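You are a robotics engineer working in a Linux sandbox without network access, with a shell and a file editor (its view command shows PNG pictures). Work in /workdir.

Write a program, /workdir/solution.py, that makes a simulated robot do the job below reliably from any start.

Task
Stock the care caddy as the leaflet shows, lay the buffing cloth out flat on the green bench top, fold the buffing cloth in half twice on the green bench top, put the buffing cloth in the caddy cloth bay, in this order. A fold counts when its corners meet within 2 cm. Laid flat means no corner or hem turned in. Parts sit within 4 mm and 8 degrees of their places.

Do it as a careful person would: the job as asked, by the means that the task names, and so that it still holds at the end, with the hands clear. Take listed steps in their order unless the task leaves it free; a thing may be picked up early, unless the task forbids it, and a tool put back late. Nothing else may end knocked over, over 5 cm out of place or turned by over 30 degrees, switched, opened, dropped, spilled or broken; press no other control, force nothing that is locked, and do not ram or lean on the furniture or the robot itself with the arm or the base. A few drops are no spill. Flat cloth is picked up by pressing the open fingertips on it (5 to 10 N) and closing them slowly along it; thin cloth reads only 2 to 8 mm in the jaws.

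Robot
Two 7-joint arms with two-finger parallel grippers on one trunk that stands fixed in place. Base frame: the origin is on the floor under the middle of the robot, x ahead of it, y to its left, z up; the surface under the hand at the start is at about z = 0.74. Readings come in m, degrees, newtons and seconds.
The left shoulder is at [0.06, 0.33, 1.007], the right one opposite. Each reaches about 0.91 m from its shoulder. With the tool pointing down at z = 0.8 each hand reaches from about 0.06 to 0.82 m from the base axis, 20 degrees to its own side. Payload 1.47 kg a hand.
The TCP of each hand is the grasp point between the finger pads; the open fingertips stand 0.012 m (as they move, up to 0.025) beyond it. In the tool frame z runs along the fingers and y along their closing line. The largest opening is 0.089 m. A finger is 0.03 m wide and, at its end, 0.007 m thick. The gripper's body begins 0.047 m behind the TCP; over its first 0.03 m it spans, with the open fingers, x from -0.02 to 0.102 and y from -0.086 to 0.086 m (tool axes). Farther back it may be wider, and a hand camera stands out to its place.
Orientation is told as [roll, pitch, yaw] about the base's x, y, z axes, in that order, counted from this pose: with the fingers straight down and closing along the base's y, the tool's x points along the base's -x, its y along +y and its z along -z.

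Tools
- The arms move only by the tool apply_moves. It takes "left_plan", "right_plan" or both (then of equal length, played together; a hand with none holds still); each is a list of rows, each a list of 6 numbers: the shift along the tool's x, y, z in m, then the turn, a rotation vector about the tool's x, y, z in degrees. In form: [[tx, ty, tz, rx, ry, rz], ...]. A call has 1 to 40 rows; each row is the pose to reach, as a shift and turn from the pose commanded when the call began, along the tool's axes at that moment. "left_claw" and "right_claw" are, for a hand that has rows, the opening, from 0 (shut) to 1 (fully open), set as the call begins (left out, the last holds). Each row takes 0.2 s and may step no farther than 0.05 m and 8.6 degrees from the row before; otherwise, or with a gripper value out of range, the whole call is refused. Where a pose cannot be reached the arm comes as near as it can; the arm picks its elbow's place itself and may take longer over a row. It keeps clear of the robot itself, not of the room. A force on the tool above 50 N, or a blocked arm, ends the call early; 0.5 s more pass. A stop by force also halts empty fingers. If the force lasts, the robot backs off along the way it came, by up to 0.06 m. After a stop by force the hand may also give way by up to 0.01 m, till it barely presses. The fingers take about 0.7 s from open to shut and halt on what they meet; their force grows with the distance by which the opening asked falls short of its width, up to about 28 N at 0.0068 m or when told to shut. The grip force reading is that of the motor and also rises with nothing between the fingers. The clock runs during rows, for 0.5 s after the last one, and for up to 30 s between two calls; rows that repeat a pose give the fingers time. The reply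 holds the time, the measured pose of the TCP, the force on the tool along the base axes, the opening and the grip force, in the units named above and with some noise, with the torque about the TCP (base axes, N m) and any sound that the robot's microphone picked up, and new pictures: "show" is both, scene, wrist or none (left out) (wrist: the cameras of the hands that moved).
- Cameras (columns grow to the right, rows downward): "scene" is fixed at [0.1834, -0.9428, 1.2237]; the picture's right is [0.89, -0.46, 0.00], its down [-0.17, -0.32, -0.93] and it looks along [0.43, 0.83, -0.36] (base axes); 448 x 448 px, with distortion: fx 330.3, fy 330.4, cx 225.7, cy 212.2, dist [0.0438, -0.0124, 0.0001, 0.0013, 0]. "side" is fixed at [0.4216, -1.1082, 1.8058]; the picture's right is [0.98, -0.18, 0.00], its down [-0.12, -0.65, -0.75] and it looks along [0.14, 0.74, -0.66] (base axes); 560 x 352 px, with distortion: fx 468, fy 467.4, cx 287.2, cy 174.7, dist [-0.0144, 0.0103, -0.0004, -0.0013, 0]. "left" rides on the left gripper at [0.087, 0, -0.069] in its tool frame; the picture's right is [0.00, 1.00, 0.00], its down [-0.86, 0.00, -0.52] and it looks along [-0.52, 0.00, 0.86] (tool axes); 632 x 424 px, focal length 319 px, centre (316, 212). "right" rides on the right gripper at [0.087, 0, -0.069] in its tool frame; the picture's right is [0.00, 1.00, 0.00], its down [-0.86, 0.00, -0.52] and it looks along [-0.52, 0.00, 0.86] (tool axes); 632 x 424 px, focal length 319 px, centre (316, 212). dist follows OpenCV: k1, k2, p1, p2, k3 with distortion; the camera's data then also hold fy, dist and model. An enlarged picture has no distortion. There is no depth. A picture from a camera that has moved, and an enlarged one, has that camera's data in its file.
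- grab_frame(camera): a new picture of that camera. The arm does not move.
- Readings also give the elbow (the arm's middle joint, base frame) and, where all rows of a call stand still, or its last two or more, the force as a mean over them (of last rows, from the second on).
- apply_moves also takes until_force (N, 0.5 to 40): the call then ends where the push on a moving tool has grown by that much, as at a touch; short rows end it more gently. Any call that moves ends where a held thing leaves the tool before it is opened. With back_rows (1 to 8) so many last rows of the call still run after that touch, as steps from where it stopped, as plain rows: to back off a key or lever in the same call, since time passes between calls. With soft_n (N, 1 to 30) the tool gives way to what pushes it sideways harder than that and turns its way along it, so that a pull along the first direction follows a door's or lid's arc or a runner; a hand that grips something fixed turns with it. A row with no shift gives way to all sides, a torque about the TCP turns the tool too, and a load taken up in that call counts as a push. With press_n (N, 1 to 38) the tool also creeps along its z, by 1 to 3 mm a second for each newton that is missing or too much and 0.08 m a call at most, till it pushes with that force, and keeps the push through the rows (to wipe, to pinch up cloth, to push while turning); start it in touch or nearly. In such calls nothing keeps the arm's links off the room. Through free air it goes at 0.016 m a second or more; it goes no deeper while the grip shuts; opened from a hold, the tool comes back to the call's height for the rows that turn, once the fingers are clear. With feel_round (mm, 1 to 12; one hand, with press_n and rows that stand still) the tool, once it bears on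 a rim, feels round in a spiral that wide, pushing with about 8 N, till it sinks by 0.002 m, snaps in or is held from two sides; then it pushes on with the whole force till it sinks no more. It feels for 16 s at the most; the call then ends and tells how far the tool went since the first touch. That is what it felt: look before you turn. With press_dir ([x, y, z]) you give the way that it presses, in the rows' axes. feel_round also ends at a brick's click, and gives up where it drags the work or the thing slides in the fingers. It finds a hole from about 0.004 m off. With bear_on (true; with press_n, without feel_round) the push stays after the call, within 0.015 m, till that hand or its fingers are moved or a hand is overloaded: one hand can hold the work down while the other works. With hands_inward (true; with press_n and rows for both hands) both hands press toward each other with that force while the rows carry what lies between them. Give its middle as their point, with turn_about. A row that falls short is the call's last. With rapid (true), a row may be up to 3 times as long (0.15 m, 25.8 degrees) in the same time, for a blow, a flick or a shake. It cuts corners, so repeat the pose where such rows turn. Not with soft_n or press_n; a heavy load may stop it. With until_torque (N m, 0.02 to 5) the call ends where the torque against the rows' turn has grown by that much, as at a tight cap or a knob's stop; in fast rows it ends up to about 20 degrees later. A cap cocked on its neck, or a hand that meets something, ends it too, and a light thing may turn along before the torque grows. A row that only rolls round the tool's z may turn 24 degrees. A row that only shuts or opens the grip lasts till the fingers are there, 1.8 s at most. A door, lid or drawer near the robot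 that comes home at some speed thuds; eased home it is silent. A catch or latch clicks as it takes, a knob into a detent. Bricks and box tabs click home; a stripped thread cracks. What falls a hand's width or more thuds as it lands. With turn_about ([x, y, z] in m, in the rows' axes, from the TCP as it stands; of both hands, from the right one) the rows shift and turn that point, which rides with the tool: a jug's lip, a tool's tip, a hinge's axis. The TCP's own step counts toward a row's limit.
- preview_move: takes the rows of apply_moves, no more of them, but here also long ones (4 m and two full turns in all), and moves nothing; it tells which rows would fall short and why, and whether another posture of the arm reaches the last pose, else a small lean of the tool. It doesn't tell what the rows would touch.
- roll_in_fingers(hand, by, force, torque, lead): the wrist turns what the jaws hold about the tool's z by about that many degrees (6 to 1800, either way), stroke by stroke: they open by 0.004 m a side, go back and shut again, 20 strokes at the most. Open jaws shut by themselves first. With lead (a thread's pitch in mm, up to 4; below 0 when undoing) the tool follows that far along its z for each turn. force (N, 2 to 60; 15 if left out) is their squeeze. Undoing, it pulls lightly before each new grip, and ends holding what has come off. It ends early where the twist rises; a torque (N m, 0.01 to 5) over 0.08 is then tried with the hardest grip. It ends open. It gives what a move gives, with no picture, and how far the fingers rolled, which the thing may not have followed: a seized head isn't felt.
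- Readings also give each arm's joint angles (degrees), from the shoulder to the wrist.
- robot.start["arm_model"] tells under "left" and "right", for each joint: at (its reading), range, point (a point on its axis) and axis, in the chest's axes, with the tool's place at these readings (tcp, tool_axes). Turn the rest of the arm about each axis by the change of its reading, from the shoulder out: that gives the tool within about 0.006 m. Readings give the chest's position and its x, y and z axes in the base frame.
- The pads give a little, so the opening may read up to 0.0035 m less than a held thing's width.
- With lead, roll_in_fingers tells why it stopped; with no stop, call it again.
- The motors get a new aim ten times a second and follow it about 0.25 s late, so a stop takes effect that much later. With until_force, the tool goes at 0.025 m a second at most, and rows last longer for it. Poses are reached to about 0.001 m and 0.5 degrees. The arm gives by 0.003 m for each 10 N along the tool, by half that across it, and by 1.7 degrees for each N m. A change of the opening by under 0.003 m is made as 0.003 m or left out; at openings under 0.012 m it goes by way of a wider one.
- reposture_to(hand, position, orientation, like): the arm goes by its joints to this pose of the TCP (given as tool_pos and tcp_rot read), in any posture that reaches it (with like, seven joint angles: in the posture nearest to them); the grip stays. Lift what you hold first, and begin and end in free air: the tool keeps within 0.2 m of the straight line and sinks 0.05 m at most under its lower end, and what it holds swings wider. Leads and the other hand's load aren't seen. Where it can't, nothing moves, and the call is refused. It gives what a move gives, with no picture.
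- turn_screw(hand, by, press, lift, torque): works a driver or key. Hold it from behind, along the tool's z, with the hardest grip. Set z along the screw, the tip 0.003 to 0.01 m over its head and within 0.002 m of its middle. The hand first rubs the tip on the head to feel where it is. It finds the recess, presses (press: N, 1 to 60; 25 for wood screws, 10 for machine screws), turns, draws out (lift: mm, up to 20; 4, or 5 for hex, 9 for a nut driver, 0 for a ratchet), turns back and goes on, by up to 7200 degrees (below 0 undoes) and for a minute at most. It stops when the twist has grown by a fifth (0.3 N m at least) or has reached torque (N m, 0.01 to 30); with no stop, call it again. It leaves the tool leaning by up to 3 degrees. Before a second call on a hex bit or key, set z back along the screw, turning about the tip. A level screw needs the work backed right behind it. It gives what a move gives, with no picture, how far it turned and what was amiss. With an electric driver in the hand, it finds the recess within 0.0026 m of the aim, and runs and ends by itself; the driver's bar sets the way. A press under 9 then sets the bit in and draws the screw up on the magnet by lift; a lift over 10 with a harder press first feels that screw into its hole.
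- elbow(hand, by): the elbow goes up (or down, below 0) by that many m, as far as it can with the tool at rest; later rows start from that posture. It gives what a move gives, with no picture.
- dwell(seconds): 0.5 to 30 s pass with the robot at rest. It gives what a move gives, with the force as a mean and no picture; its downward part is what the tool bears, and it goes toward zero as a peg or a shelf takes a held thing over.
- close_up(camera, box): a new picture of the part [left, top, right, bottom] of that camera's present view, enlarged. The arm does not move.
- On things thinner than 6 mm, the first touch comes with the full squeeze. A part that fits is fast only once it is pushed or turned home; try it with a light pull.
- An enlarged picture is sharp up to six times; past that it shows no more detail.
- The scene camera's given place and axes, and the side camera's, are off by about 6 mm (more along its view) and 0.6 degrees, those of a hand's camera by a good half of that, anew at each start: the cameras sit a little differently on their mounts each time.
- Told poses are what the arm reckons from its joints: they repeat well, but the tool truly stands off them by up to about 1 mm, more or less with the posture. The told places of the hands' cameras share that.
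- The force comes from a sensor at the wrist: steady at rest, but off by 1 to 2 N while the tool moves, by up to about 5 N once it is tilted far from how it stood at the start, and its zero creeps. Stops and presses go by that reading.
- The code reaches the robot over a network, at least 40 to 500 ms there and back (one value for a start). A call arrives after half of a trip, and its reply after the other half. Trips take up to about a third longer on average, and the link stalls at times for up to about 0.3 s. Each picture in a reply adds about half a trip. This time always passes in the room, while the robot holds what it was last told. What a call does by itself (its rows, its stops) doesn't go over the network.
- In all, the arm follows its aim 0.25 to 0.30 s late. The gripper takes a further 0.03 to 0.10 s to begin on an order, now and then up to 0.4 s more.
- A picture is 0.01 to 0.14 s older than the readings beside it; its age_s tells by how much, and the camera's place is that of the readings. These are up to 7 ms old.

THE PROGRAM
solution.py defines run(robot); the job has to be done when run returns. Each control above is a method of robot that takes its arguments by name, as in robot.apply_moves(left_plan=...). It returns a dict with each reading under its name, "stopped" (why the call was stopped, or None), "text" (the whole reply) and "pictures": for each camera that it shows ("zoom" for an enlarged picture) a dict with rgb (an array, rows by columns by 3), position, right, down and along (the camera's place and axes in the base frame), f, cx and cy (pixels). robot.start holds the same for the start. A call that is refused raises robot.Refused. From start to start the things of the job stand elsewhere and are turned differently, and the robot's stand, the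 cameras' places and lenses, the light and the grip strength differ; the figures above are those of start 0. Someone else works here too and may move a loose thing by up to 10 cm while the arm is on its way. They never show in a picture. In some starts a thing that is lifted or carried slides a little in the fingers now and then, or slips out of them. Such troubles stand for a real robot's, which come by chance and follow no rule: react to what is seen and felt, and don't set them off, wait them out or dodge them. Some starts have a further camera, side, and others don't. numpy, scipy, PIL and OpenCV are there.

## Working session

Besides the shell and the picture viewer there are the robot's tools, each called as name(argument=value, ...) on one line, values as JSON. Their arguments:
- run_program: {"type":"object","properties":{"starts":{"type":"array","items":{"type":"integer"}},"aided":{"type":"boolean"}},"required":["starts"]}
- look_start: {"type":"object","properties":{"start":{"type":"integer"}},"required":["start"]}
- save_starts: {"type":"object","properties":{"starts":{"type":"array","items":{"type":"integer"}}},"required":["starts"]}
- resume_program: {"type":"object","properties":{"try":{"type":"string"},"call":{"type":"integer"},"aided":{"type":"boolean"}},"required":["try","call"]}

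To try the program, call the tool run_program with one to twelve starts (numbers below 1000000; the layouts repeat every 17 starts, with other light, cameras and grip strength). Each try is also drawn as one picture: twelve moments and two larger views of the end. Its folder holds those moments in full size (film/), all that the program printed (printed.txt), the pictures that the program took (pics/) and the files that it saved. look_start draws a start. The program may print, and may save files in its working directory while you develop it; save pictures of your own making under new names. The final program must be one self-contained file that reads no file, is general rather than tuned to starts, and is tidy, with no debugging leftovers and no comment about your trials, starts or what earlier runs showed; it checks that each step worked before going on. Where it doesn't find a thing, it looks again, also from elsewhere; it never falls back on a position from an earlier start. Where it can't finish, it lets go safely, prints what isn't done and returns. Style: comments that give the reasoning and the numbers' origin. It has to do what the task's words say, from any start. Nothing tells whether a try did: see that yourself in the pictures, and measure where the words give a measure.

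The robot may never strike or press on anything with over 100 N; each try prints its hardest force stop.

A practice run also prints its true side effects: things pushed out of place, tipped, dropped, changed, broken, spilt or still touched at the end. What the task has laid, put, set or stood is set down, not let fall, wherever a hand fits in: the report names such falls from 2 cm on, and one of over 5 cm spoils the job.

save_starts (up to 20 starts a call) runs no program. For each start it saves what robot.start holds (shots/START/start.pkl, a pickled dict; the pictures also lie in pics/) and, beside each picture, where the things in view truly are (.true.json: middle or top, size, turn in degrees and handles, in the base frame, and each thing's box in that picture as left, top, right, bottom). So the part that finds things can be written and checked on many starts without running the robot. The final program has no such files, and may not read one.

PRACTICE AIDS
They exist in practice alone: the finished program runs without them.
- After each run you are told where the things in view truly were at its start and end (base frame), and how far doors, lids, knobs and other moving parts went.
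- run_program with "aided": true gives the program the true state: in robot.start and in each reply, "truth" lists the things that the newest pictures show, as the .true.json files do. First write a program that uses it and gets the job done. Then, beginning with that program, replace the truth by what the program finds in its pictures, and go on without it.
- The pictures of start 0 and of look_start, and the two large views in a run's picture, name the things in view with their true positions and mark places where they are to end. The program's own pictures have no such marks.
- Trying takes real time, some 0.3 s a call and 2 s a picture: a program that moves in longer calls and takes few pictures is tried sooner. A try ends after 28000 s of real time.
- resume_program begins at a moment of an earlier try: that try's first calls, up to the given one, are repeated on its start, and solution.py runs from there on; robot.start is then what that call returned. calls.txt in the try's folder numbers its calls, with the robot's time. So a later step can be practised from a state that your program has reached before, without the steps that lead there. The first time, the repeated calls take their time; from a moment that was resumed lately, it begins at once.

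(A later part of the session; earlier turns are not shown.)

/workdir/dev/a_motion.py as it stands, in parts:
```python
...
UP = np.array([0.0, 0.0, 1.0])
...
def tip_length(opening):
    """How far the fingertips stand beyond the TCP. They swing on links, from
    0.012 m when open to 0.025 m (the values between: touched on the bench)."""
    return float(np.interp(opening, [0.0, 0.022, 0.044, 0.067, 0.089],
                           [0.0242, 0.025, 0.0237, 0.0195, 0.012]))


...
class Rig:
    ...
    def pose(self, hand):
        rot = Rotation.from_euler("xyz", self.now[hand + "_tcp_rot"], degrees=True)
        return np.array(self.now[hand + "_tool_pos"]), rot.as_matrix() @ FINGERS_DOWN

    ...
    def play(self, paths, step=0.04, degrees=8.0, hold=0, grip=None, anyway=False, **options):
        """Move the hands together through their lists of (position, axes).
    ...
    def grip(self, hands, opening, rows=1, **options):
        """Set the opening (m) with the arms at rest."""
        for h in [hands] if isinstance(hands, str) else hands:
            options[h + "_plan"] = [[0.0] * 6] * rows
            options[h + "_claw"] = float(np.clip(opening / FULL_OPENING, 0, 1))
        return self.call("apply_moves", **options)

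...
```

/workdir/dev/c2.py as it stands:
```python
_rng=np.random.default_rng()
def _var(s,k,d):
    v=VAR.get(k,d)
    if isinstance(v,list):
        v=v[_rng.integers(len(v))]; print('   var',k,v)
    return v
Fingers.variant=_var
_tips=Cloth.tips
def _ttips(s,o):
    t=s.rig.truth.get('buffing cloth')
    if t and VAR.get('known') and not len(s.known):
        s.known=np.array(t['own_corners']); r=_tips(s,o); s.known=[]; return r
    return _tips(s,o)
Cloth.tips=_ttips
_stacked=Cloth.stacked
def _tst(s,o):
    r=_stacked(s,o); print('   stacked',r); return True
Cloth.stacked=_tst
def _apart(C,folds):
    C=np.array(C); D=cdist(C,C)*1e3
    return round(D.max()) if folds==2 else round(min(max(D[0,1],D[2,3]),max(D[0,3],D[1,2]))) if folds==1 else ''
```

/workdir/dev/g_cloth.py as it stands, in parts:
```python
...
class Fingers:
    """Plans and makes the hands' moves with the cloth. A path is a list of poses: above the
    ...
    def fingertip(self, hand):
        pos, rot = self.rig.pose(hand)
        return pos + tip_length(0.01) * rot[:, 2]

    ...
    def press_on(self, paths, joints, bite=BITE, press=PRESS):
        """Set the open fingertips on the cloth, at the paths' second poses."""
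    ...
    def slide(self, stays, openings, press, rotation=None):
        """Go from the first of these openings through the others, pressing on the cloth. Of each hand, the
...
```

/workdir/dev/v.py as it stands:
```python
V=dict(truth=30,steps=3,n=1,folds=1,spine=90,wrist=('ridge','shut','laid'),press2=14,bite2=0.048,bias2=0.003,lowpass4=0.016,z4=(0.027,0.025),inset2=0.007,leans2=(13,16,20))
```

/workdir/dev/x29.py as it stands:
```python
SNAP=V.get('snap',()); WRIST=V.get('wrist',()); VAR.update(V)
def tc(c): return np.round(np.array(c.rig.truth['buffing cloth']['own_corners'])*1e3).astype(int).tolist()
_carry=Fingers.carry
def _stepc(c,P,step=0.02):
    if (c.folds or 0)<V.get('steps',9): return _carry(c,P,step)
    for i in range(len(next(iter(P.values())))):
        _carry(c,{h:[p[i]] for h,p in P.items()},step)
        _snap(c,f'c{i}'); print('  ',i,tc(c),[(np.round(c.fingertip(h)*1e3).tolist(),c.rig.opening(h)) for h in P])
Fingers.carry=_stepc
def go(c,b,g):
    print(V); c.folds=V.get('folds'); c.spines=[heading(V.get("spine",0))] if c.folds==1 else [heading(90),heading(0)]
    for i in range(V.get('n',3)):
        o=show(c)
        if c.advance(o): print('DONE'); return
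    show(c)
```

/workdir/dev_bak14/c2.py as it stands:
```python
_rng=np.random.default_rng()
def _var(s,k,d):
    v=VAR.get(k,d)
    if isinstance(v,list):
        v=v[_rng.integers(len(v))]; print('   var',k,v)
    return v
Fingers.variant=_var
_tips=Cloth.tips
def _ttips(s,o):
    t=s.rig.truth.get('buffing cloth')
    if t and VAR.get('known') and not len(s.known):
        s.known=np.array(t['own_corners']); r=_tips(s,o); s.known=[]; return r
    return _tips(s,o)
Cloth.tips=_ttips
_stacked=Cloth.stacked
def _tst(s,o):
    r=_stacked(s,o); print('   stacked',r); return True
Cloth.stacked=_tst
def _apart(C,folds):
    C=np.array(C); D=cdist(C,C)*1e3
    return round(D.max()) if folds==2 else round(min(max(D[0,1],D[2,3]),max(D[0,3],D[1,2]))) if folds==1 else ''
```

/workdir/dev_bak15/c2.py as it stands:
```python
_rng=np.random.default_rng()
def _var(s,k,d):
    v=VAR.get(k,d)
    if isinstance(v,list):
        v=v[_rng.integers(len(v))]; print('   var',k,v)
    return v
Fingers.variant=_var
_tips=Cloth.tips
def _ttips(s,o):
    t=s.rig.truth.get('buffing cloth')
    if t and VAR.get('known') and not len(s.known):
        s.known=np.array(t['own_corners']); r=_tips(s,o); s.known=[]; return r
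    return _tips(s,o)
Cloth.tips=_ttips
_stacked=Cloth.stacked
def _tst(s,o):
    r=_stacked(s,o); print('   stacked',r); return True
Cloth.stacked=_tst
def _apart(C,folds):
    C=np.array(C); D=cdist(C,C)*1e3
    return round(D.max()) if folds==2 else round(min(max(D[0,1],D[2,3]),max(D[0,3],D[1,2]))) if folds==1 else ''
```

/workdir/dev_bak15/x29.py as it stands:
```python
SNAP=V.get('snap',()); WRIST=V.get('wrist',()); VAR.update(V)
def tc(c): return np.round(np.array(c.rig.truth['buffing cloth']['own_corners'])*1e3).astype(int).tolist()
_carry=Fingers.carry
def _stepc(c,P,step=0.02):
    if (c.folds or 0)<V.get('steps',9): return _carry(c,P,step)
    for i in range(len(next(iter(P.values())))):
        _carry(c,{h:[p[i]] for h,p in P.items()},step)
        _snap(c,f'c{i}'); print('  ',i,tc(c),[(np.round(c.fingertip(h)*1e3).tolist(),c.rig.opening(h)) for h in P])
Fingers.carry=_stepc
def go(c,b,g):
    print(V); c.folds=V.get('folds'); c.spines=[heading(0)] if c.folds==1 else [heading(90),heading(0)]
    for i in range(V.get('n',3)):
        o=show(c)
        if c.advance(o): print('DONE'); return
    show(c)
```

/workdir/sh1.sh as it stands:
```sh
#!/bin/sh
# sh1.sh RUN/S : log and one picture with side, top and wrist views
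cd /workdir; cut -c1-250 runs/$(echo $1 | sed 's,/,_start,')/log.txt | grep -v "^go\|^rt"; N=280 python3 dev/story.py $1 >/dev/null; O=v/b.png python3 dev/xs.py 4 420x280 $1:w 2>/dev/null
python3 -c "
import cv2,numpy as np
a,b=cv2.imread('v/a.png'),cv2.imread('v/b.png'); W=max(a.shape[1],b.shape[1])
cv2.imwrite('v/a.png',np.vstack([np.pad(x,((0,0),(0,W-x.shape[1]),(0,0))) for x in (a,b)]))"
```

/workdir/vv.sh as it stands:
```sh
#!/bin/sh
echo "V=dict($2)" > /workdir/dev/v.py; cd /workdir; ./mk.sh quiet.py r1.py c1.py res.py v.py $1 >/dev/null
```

View /workdir/v/a.png

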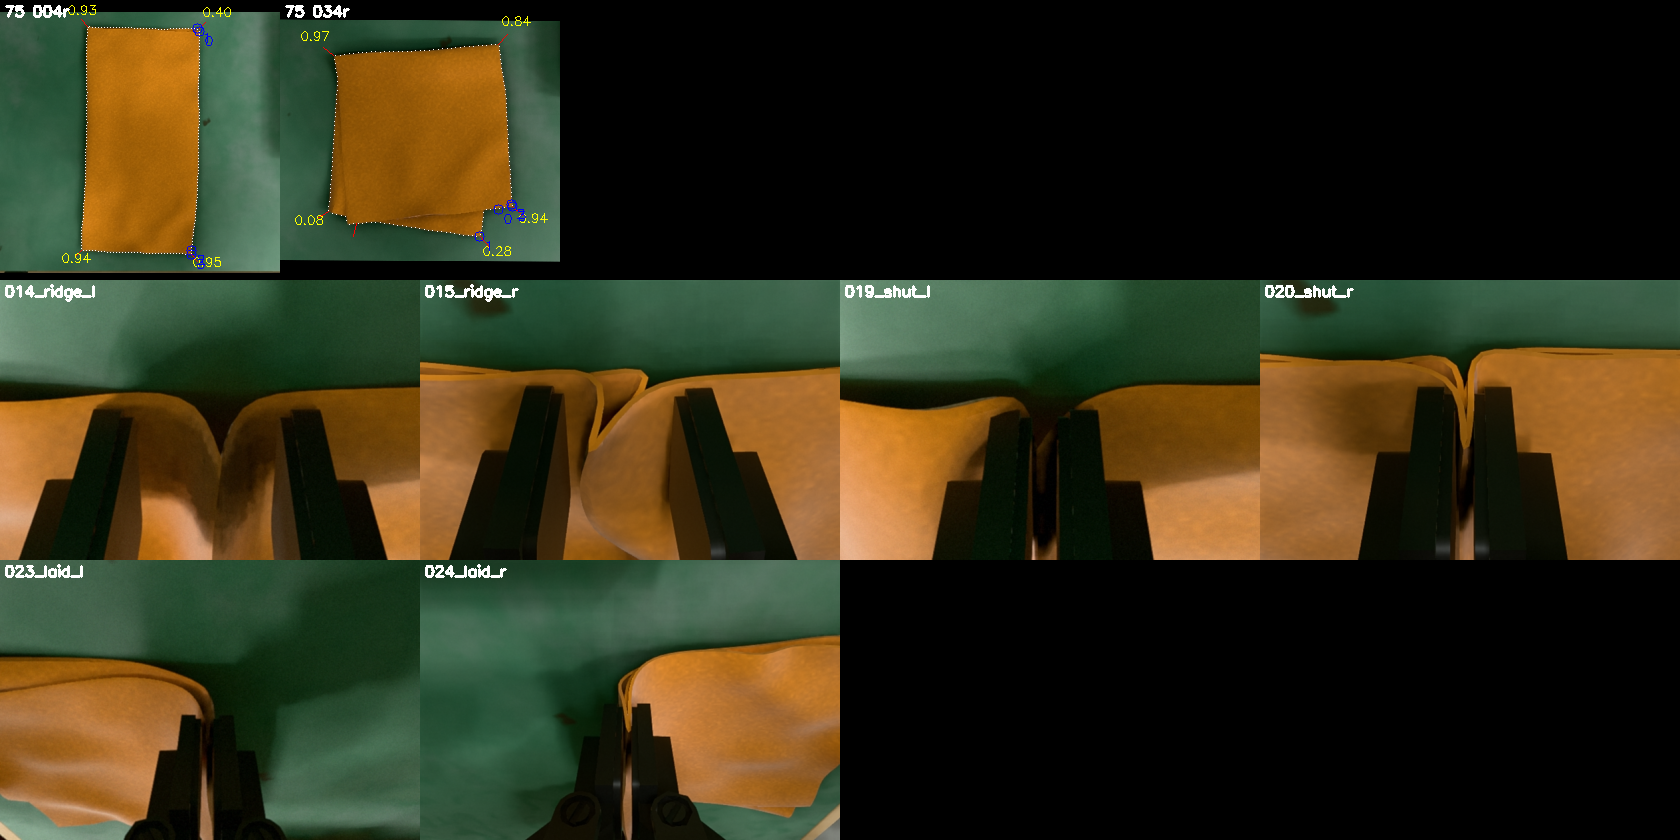

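```bash
cd /workdir; grep -n "def fold_first" -A75 dev_bak14/g_cloth.py | sed -n 1,110p; grep -l "again" runs/*/log.txt | tr '\n' ' '
```

```text
700:    def fold_first(self, outline):
701-        """Both hands take a hem by its corners and lay it on the opposite one; the near hem, if they can."""
702-        corners, taken = outline.quadrangle()[0], 0.028
703-        for i in np.argsort(outline.middles()[:, 0]):
704-            ends = corners[np.array([(i, i - 1, i + 1), (i - 1, i, i - 2)]) % 4]
705-            routes, ways = {}, {}
706-            for hand, (corner, other, goal) in zip(HANDS, sorted(ends, key=lambda end: -end[0] @ heading(75))):
707-                # The fingers stand 2 mm within the side, and end 1.5 mm farther in: a taut hem would not lie down.
708-                points = self.fold_points(corner + 0.017 * unit(other - corner), goal + 0.0185 * unit(other - corner), taken, 1)
709-                ways[hand] = unit(goal - corner)
710-                routes[hand] = self.routes(hand, points, bearing(ways[hand]), openings=(taken + self.BESIDE, 0.02))
711-            plan = self.plan(routes)
712-            if plan is not None:
713-                self.debug("fold", [], (bearing(ways["left"]) / 1e3,))
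714-                self.fold(plan, ways, taken, outline)
715-                return True
716-        return False
717-
718-    def fold_again(self, outline):
719-        """One hand takes an end of the strip and lays it on the other end: the right on the left, so that the
720-        fold faces the caddy. It takes hold nearer to the loose corners than to the first fold, which is stiffer."""
721-        middles, taken = outline.middles() - self.variant("along", 0.008) * self.spines[0], self.variant("taken2", 0.032)
722-        ends = sorted(max(middles[0::2], middles[1::2], key=lambda e: np.linalg.norm(e[0] - e[1])), key=lambda p: p[1])
723-        for hem, goal in (ends, ends[::-1]):
724-            way = unit(goal - hem)
725-            # The bend round two layers takes up some of the length.
726-            points = self.fold_points(hem, goal + self.variant("over", 0.008) * way, taken, 2)
727-            plan = self.plan_for_one(points, bearing(way), openings=(taken + self.BESIDE, 0.02))
728-            if plan is not None:
729-                self.debug("again", [], hem, (len(plan[0].get("left", ())) / 1e3,))
730-                self.fold(plan, dict.fromkeys(plan[0], way), taken, outline)
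731-                return True
732-        return False
733-
734-    def put_away(self, outline):
735-        """Lift the folded cloth by a deep bite at a fold, the last one if it can be, which wraps all the layers. Hanging,
736-        they fan out. So their hems are drawn over the caddy's rim, which combs them together, and trailed into the bay.
737-        It comes in from the front, where the opening hand stays clear of the bottles."""
738-        self.bench.check_caddy()
739-        caddy, corners, middles = self.bench.caddy, outline.quadrangle()[0], outline.middles()
740-        bay, way = caddy.point(Caddy.BAY, Caddy.BAY_FLOOR), heading(np.degrees(caddy.pose[2]))
741-        taken = self.variant("taken3", 0.055)
742-        rim, end, hanging = at(bay - Caddy.BAY_HALF * way, Caddy.TOP), bay + (SIDE / 4 - taken) * way, SIDE / 2 - taken
743-        comb = rim + (hanging - self.variant("lap", 0.015)) * UP
744-        # At the end of its reach, the hand cannot open with both fingertips down.
745-        for spine, (spread, raised) in itertools.product(self.spines[::-1], ((taken, 0), (0.025, 0.006))):
746-            i = np.argmax(middles @ spine)
747-            edge, out = at(middles[i], BENCH), unit(np.cross(corners[i] - corners[i - 1], UP))
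748-            points = [self.scoop_point(edge, -out, taken), edge - (taken + 0.02) * out + 0.06 * UP,
749-                      edge - (taken + 0.06) * out + (hanging + 0.045) * UP, comb - 0.05 * way, comb + 0.04 * way,
750-                      rim + (hanging + 0.003) * (0.8 * way + 0.6 * UP), end - 0.015 * way + 0.045 * UP, end + spread / 2 * way + raised * UP]
751-            # It turns when the cloth hangs free.
752-            plan = self.plan_for_one(points, bearing(out), wrap(bearing(way) - bearing(out)), (taken + self.BESIDE, spread), turning=(3, 4))
753-            if plan is not None:
754-                (hand, path), = plan[0].items()
755-                self.debug("away", [], edge, (len(plan[0].get("left", ())) / 1e3, bearing(out) / 1e3))
756-                if self.scoop(plan, {hand: -out}, taken, 4):
757-                    self.moved(bay)
758-                    self.carry({hand: path[2:-1] + [(path[-1][0] - spread / 2 * way + 0.012 * UP, path[-1][1])]})
759-                    self.debug("laid", self.holding)
760-                    self.rig.grip(hand, 0, rows=4, press_n=3)
761-                    self.slide({hand: -way}, np.linspace(0.005, spread, 4), 3)
762-                    self.lift_off()
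763-                return True
764-        return False
765-
766-    def in_bay(self, outline):
767-        caddy = self.bench.caddy
768-        local = (np.c_[outline.points, np.zeros(len(outline.points))] - caddy.point(Caddy.BAY, 0)) @ turn(UP, caddy.pose[2])
769-        return np.abs(local).max() < Caddy.BAY_HALF + 0.002
770-
771-    # -- the whole of it ----------------------------------------------------------------
772-    def advance(self, outline):
773-        """Make the move that this look calls for. True if none is left."""
774-        folds = self.folds or 0
775-        if self.holding:
runs/014_start0/log.txt runs/014_start5/log.txt runs/014_start6/log.txt runs/014_start8/log.txt runs/057_start2/log.txt runs/068_start5/log.txt runs/083_start18/log.txt runs/083_start19/log.txt runs/083_start20/log.txt runs/083_start21/log.txt runs/083_start22/log.txt runs/083_start24/log.txt runs/083_start26/log.txt runs/083_start28/log.txt runs/098_start18/log.txt runs/098_start20/log.txt runs/098_start21/log.txt runs/100_start51/log.txt runs/100_start61/log.txt runs/100_start66/log.txt runs/101_start70/log.txt runs/101_start75/log.txt runs/101_start76/log.txt runs/101_start78/log.txt runs/101_start79/log.txt runs/101_start82/log.txt runs/102_start75/log.txt runs/103_start75/log.txt runs/104_start75/log.txt runs/105_start75/log.txt runs/106_start75/log.txt runs/107_start75/log.txt runs/108_start75/log.txt runs/109_start75/log.txt runs/110_start75/log.txt runs/111_start75/log.txt runs/112_start75/log.txt 
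```

```bash
cd /workdir; grep -n "def fold_points" -A32 dev_bak14/g_cloth.py; for r in 083 098 100 101; do for f in runs/${r}_start*/log.txt; do grep -h -B1 -A6 " again" $f | grep "LOOK\|again\|scoop" | cut -c1-235 | sed "s,^,$(echo $f | cut -c6-16) ," | sed 's/whole=True bay=0//; s/yaw.*w\([0-9.]*\)$/w\1/' | grep -A2 again | grep -v "^--"; done; done | head -70
```

```text
668:    def fold_points(self, hem, goal, taken, layers):
669-        """Where the fingertips go that take so much at a point of an edge, and lay that point on the goal."""
670-        way, height = unit(goal - hem), 0.010 + 0.004 * layers
671-        start, end = at(hem + taken * way, BENCH), at(goal - taken * way, BENCH)
672-        # An arc of this height keeps the half that is turned over just slack, so that the other half lies still.
673-        arc = [start + part * (end - start) + 0.357 * np.linalg.norm(end - start) * UP for part in (0.35, 0.65)]
674-        return [self.scoop_point(hem, way, taken), *arc, end + height * UP, end + (taken + 0.008) * way + (height - 0.002) * UP]
675-
676-    def fold(self, plan, ways, taken, outline):
677-        rig, paths, way = self.rig, plan[0], unit(sum(ways.values()))
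678-        if not self.scoop(plan, ways, taken, 2 ** self.folds):
679-            return
680-        rig.prepare(part_of(paths, 2, None))
681-        if self.folds:
682-            # The jaws read alike on a pleat of the upper layer and on both layers upright. So the
683-            # end is raised a little first: the bench has to show where it lay.
684-            (hand, path), = paths.items()
685-            pose, lay = rig.pose(hand), self.fingertip(hand) - (taken - 0.014) * way
686-            self.carry({hand: [(pose[0] + 0.03 * way + 0.045 * UP, pose[1])]})
687-            view = hand_view(rig, hand)
688-            pixels = view.project(np.array([lay + along * way + across * np.cross(UP, way)
689-                                            for along in np.linspace(-0.006, 0.006, 5) for across in np.linspace(-0.025, 0.025, 11)]))
690-            left = view.sample(Outline.orange(view).astype(np.float32), pixels).mean()
691-            self.debug("raised", [hand], (left,))
692-            if left > self.variant("left", 0.5):
693-                self.carry({hand: [(pose[0] + 0.004 * UP, pose[1])]})
694-                return self.undo(ways, taken)
695-        self.moved(outline.centre + SIDE / 4 * way)
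696-        self.folds, self.spines = self.folds + 1, self.spines[:self.folds] + [-way]
697-        self.carry(part_of(paths, 2, -1))
698-        self.unroll(paths, pat=True)
699-
700-    def fold_first(self, outline):
083_start18 #343 t=609 again [605, 13, 744] [6]
083_start18 #354 t=625 scoop l[605, 41, 742] w2.0
083_start18 #366 t=640 LOOK folds=1 open=0.50 whole=True sides [148, 299, 147, 294] stray 12 mid [599, 143] truth [[667, 292, 741], [645, 9, 741], [668, 11, 756], [656, 286, 763]] 0.49 0.775 apart 28
083_start18 #368 t=647 again [602, -7, 744] [6]
083_start18 #378 t=661 scoop l[603, 20, 743] w8.4
083_start18 #382 t=670 scoop l[603, 22, 743] w4.4
083_start19 #208 t=389 again [551, 16, 744] [6]
083_start19 #219 t=405 scoop l[551, 43, 742] w2.7
083_start19 #233 t=428 LOOK folds=2 open=0.25 whole=True sides [148, 148, 150, 148] stray 3 mid [549, 289] truth [[618, 362, 752], [565, 295, 751], [623, 355, 741], [626, 358, 754]] 0.26 0.777 apart 88
083_start20 #288 t=515 again [509, 15, 744] [6]
083_start21 #505 t=893 again [506, 11, 744] [6]
083_start21 #515 t=906 scoop l[507, 39, 742] w2.3
083_start22 #336 t=584 again [510, 63, 744] [6]
083_start22 #345 t=597 scoop l[511, 91, 742] w7.4
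083_start22 #356 t=615 LOOK folds=2 open=0.31 whole=True sides [145, 167, 212, 144] stray 16 mid [508, 269] truth [[564, 359, 748], [577, 180, 741], [576, 358, 741], [577, 356, 743]] 0.31 0.768 apart 180
083_start24 #458 t=855 again [510, 112, 744] [6]
083_start24 #467 t=868 scoop l[511, 142, 742] w8.0
083_start24 #471 t=878 scoop l[511, 142, 742] w7.1
083_start26 #493 t=945 again [504, 14, 744] [6]
083_start26 #502 t=960 scoop l[505, 43, 742] w2.0
083_start28 #347 t=771 again [605, 115, 744] [6]
083_start28 #358 t=789 scoop l[606, 142, 742] w2.7
083_start28 #370 t=811 LOOK folds=2 open=0.25 whole=True sides [143, 149, 150, 151] stray 5 mid [603, 338] truth [[671, 414, 741], [669, 394, 751], [629, 394, 763], [641, 403, 741]] 0.26 0.777 apart 51
098_start18 #387 t=696 again [428, 21, 744] [6]
098_start18 #398 t=711 scoop l[427, 60, 742] w3.2
098_start18 #408 t=724 LOOK folds=1 open=0.49  neat=0 sides [144, 276, 153, 298] stray 14 mid [444, 171] truth [[365, 311, 744], [377, 39, 741], [379, 34, 752], [365, 305, 747]] 0.48 0.764 apart 12
098_start18 #409 t=729 again [429, 28, 744] [6]
098_start18 #419 t=742 scoop l[428, 67, 742] w2.8
098_start18 #429 t=755 LOOK folds=1 open=0.48  neat=0 sides [143, 269, 156, 296] stray 21 mid [444, 174] truth [[365, 311, 744], [373, 52, 741], [381, 36, 750], [365, 305, 746]] 0.48 0.769 apart 20
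098_start18 #430 t=760 again [432, 33, 744] [6]
098_start18 #441 t=775 scoop l[431, 72, 742] w3.2
098_start18 #451 t=787 LOOK folds=1 open=0.47  neat=0 sides [144, 263, 158, 289] stray 21 mid [444, 176] truth [[365, 311, 744], [373, 60, 741], [383, 38, 749], [365, 305, 746]] 0.47 0.77 apart 25
098_start18 #467 t=811 again [435, 24, 744] [6]
098_start18 #477 t=826 scoop l[433, 62, 742] w2.8
098_start18 #490 t=843 LOOK folds=1 open=0.49  neat=0 sides [142, 278, 159, 292] stray 18 mid [447, 173] truth [[366, 311, 744], [381, 48, 744], [392, 29, 750], [365, 305, 747]] 0.48 0.767 apart 23
098_start20 #329 t=561 again [616, -2, 744] [6]
098_start20 #340 t=577 scoop l[628, 36, 741] w4.0
098_start20 #353 t=594 LOOK folds=1 open=0.48  neat=0 sides [292, 149, 271, 147] stray 9 mid [634, 147] truth [[662, 1, 741], [740, 262, 749], [730, 262, 751], [660, -2, 763]] 0.48 0.763 apart 22
098_start20 #355 t=601 again [619, 7, 744] [6]
098_start20 #365 t=615 scoop l[631, 44, 742] w9.7
098_start20 #377 t=635 LOOK folds=2 open=0.26  neat=1 sides [148, 150, 151, 146] stray 4 mid [652, 215] truth [[735, 254, 762], [742, 265, 742], [734, 267, 743], [738, 271, 747]] 0.26 0.762 apart 24
098_start21 #387 t=637 again [527, 0, 744] [6]
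098_start21 #397 t=652 scoop l[534, 39, 741] w4.9
098_start21 #409 t=670 LOOK folds=2 open=0.26  neat=1 sides [149, 154, 151, 147] stray 9 mid [536, 233] truth [[613, 285, 759], [618, 294, 741], [614, 292, 745], [605, 300, 754]] 0.26 0.767 apart 21
100_start51 #374 t=612 again [309, 6, 744] [6]
100_start51 #385 t=629 scoop l[318, 36, 742] w2.1
100_start51 #395 t=641 LOOK folds=1 open=0.52  neat=1 sides [294, 152, 300, 153] stray 8 mid [351, 141] truth [[306, 299, 741], [329, 288, 743], [268, 28, 751], [256, 14, 761]] 0.52 0.761 apart 26
100_start51 #396 t=644 again [298, -4, 744] [6]
100_start51 #405 t=658 scoop l[306, 23, 742] w2.8
100_start51 #416 t=675 LOOK folds=2 open=0.28  neat=0 sides [152, 163, 155, 151] stray 7 mid [368, 218] truth [[310, 312, 741], [333, 306, 743], [318, 283, 749], [356, 216, 767]] 0.29 0.767 apart 110
100_start61 #340 t=763 again [732, 16, 744] [6]
100_start61 #351 t=782 scoop l[746, 50, 744] w5.2
100_start61 #364 t=809 LOOK folds=2 open=0.26  neat=1 sides [160, 150, 148, 147] stray 13 mid [719, 254] truth [[771, 324, 746], [745, 269, 767], [799, 320, 741], [790, 320, 744]] 0.26 0.775 apart 79
100_start66 #248 t=422 again [331, 46, 744] [6]
100_start66 #258 t=437 scoop l[328, 80, 742] w8.5
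100_start66 #272 t=457 LOOK folds=2 open=0.32  neat=0 sides [142, 234, 186, 139] stray 19 mid [316, 259] truth [[251, 131, 741], [259, 347, 757], [263, 352, 743], [246, 352, 745]] 0.33 0.772 apart 221
101_start70 #585 t=999 again [618, 12, 744] [6]
101_start70 #595 t=1014 scoop l[619, 37, 742] w7.2
101_start70 #598 t=1024 scoop l[618, 38, 742] w3.3
101_start70 #615 t=1050 again [634, 16, 744] [6]
101_start70 #625 t=1065 scoop l[635, 45, 742] w2.7
101_start70 #640 t=1085 LOOK folds=1 open=0.50  neat=1 sides [151, 299, 146, 285] stray 5 mid [616, 165] truth [[686, 310, 749], [695, 25, 743], [676, 19, 752], [673, 305, 748]] 0.5 0.757 apart 22
101_start75 #244 t=430 again [583, 108, 744] [6]
101_start75 #254 t=444 scoop l[582, 132, 742] w1.9
101_start75 #265 t=461 LOOK folds=1 open=0.51  neat=1 sides [150, 299, 149, 294] stray 5 mid [554, 248] truth [[624, 119, 743], [642, 108, 741], [609, 400, 745], [601, 394, 745]] 0.51 0.756 apart 21
101_start75 #267 t=468 again [585, 100, 744] [6]
101_start75 #276 t=482 scoop l[584, 125, 742] w8.0
101_start75 #279 t=487 scoop l[584, 127, 745] w1.9
101_start75 #325 t=565 again [597, 96, 744] [6]
101_start75 #336 t=580 scoop l[595, 120, 742] w1.9
```

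```bash
cd /workdir; cat > dev/x30.py <<'E'
Z3=np.zeros(3)
_pinch=Fingers.pinch
def close(c,hands,bite,press,tag):
    c.slide(dict.fromkeys(hands,Z3),(bite,bite-0.005,bite-0.013,bite-0.025),press); c.debug('ridge',hands)
    c.slide(dict.fromkeys(hands,Z3),np.linspace(bite-0.025,0.013,3),V.get('press3',6))
    c.rig.grip(hands,0.0,rows=5,press_n=V.get('press3',6)); c.debug('shut',hands)
def down(c,hands,paths,bite,press):
    g=c.rig; short=tip_length(0.01)-tip_length(bite); g.grip(hands,bite,rows=3)
    g.play({h:[(paths[h][1][0]+(0.003-short)*UP,paths[h][1][1])] for h in hands},step=0.005,until_force=4,anyway=True); g.grip(hands,bite,rows=4,press_n=press)
def pinch2(c,paths,joints,press,thinnest=0,thickest=1,bite=0.045):
    if not c.folds: return _pinch(c,paths,joints,press,thinnest,thickest,bite)
    g=c.rig; hands=list(paths); c.press_on(paths,joints,bite,press if V['mode']!='seq' else 3)
    lead,second=sorted(hands,key=lambda h:-c.fingertip(h)@c.spines[0])
    if V['mode']=='seq':
        g.go(second,g.pose(second)[0]+0.03*UP,anyway=True); g.grip(lead,bite,rows=4,press_n=press)
        close(c,[lead],bite,press,'')
        if V.get('raise_'): g.go(lead,g.pose(lead)[0]+V['raise_']*UP,anyway=True)
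        c.debug('ridge',[second])
        down(c,[second],paths,V['b2'],press); c.debug('ridge',[second]); close(c,[second],V['b2'],press,'')
    if V['mode']=='dbl':
        close(c,hands,bite,press,'')
        g.grip(hands,0.012,rows=2); g.play({h:[(g.pose(h)[0]+0.012*UP,g.pose(h)[1])] for h in hands},anyway=True)
        down(c,hands,paths,V['b2'],press); c.debug('ridge',hands); close(c,hands,V['b2'],press,'')
    return True
Fingers.pinch=pinch2
E
./vv.sh "x29.py c2.py x30.py" "truth=30,steps=3,n=1,folds=1,spine=90,wrist=('ridge','shut','laid'),press2=13,bite2=0.06,bias2=0.002,lowpass4=0.016,z4=(0.027,0.025),inset2=0.007,leans2=(16,20),mode='seq',b2=0.062,raise_=0.01"
```

```text
(no output)
```

resume_program(try="107_start75", call=257, aided=true)

```text
start 75: the program ran to its end; ended at 530 s after 48 calls; force stops 0; side effects: none; picture: runs/113_start75/film.png
truly, at the start (base frame, m): guitar polish bottle middle [0.365, -0.163, 0.796], turned -120.0 degrees; lemon oil bottle middle [0.333, -0.273, 0.789], turned 77.0 degrees; fret paste tin middle [0.32, 0.146, 0.753], turned -50.0 degrees; string cleaner stick middle [0.285, -0.28, 0.78], turned -107.0 degrees; fret eraser middle [0.343, -0.029, 0.754], turned 161.0 degrees; dusting brush middle [0.342, 0.026, 0.79], turned -79.0 degrees; buffing cloth middle [0.458, 0.246, 0.763], its own corners [[0.409, 0.25, 0.741], [0.428, 0.142, 0.741], [0.392, 0.236, 0.796], [0.547, 0.356, 0.741]], 23% lying open; green bench top top [0.678, 0.135, 0.74], turned 90.0 degrees; caddy cloth bay top [0.532, -0.036, 0.746], turned 90.0 degrees; care caddy middle [0.532, -0.102, 0.757], turned -90.0 degrees; care kit leaflet middle [0.841, -0.05, 0.873], turned -89.0 degrees
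truly, at the end (base frame, m): guitar polish bottle middle [0.598, -0.23, 0.804], turned -121.0 degrees; lemon oil bottle middle [0.598, -0.162, 0.797], turned 136.0 degrees; fret paste tin middle [0.531, -0.231, 0.775], turned 43.0 degrees; string cleaner stick middle [0.536, -0.161, 0.788], turned 173.0 degrees; fret eraser middle [0.467, -0.229, 0.774], turned 90.0 degrees; dusting brush middle [0.473, -0.16, 0.798], turned -80.0 degrees; buffing cloth middle [0.407, 0.2, 0.744], its own corners [[0.345, 0.127, 0.741], [0.333, 0.136, 0.741], [0.335, 0.134, 0.743], [0.335, 0.132, 0.749]], 25% lying open; green bench top top [0.678, 0.135, 0.74], turned 90.0 degrees; caddy cloth bay top [0.532, -0.036, 0.746], turned 90.0 degrees
```

```bash
cd /workdir; ./sh1.sh 113/75
```

```text
{'truth': 30, 'steps': 3, 'n': 1, 'folds': 1, 'spine': 90, 'wrist': ('ridge', 'shut', 'laid'), 'press2': 13, 'bite2': 0.06, 'bias2': 0.002, 'lowpass4': 0.016, 'z4': (0.027, 0.025), 'inset2': 0.007, 'leans2': (16, 20), 'mode': 'seq', 'b2': 0.062, 'rai
#4 t=456 LOOK folds=1 open=0.51 whole=True bay=0 neat=1 sides [149, 298, 148, 295] stray 6 mid [459, 261] truth [[603, 185, 746], [607, 187, 741], [313, 196, 741], [310, 195, 749]] 0.49 0.752 apart 9
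#4 t=456 again [1, 1, 16]
#15 t=477 ridge l[462, 318, 744] yaw268 ln16 sw-43 F[0.6, 0.3, 14.4] w35.0
    tc [[604, 193, 746], [607, 195, 741], [314, 210, 741], [311, 210, 749]]
#19 t=487 shut l[460, 318, 745] yaw269 ln16 sw-42 F[0.3, -0.3, 6.6] w4.2
    tc [[597, 212, 746], [601, 214, 741], [320, 222, 741], [317, 222, 749]]
#21 t=488 ridge r[456, 206, 770] yaw89 ln16 sw-0 F[0.1, -0.2, -0.5] w59.7
    tc [[595, 213, 746], [599, 216, 741], [321, 222, 741], [318, 223, 749]]
#25 t=493 ridge r[458, 211, 740] yaw89 ln17 sw-1 F[0.7, -0.2, 10.3] w62.7
    tc [[595, 217, 746], [599, 219, 741], [326, 219, 741], [324, 219, 747]]
#29 t=498 ridge r[460, 212, 743] yaw89 ln17 sw-1 F[1.5, 0.2, 12.9] w38.0
    tc [[587, 210, 744], [591, 212, 741], [340, 205, 741], [339, 204, 747]]
#33 t=507 shut r[457, 208, 745] yaw89 ln16 sw-1 F[0.3, 0.0, 7.3] w5.3
    tc [[573, 196, 745], [576, 198, 741], [345, 198, 741], [344, 197, 746]]
#36 t=514 laid l[443, 259, 771] yaw270 ln16 sw-50 F[-0.1, -0.8, -0.1] w4.2 r[442, 144, 770] yaw90 ln16 sw2 F[0.1, 0.6, -0.4] w4.9
    tc [[345, 127, 741], [333, 136, 741], [335, 134, 742], [335, 132, 748]]
    tc [[345, 127, 741], [333, 136, 741], [335, 134, 742], [335, 132, 748]]
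#48 t=530 LOOK folds=2 open=0.25 whole=True bay=0 neat=1 sides [150, 149, 146, 148] stray 5 mid [409, 201] truth [[345, 127, 741], [333, 136, 741], [335, 134, 743], [335, 132, 749]] 0.25 0.756 apart 15
```

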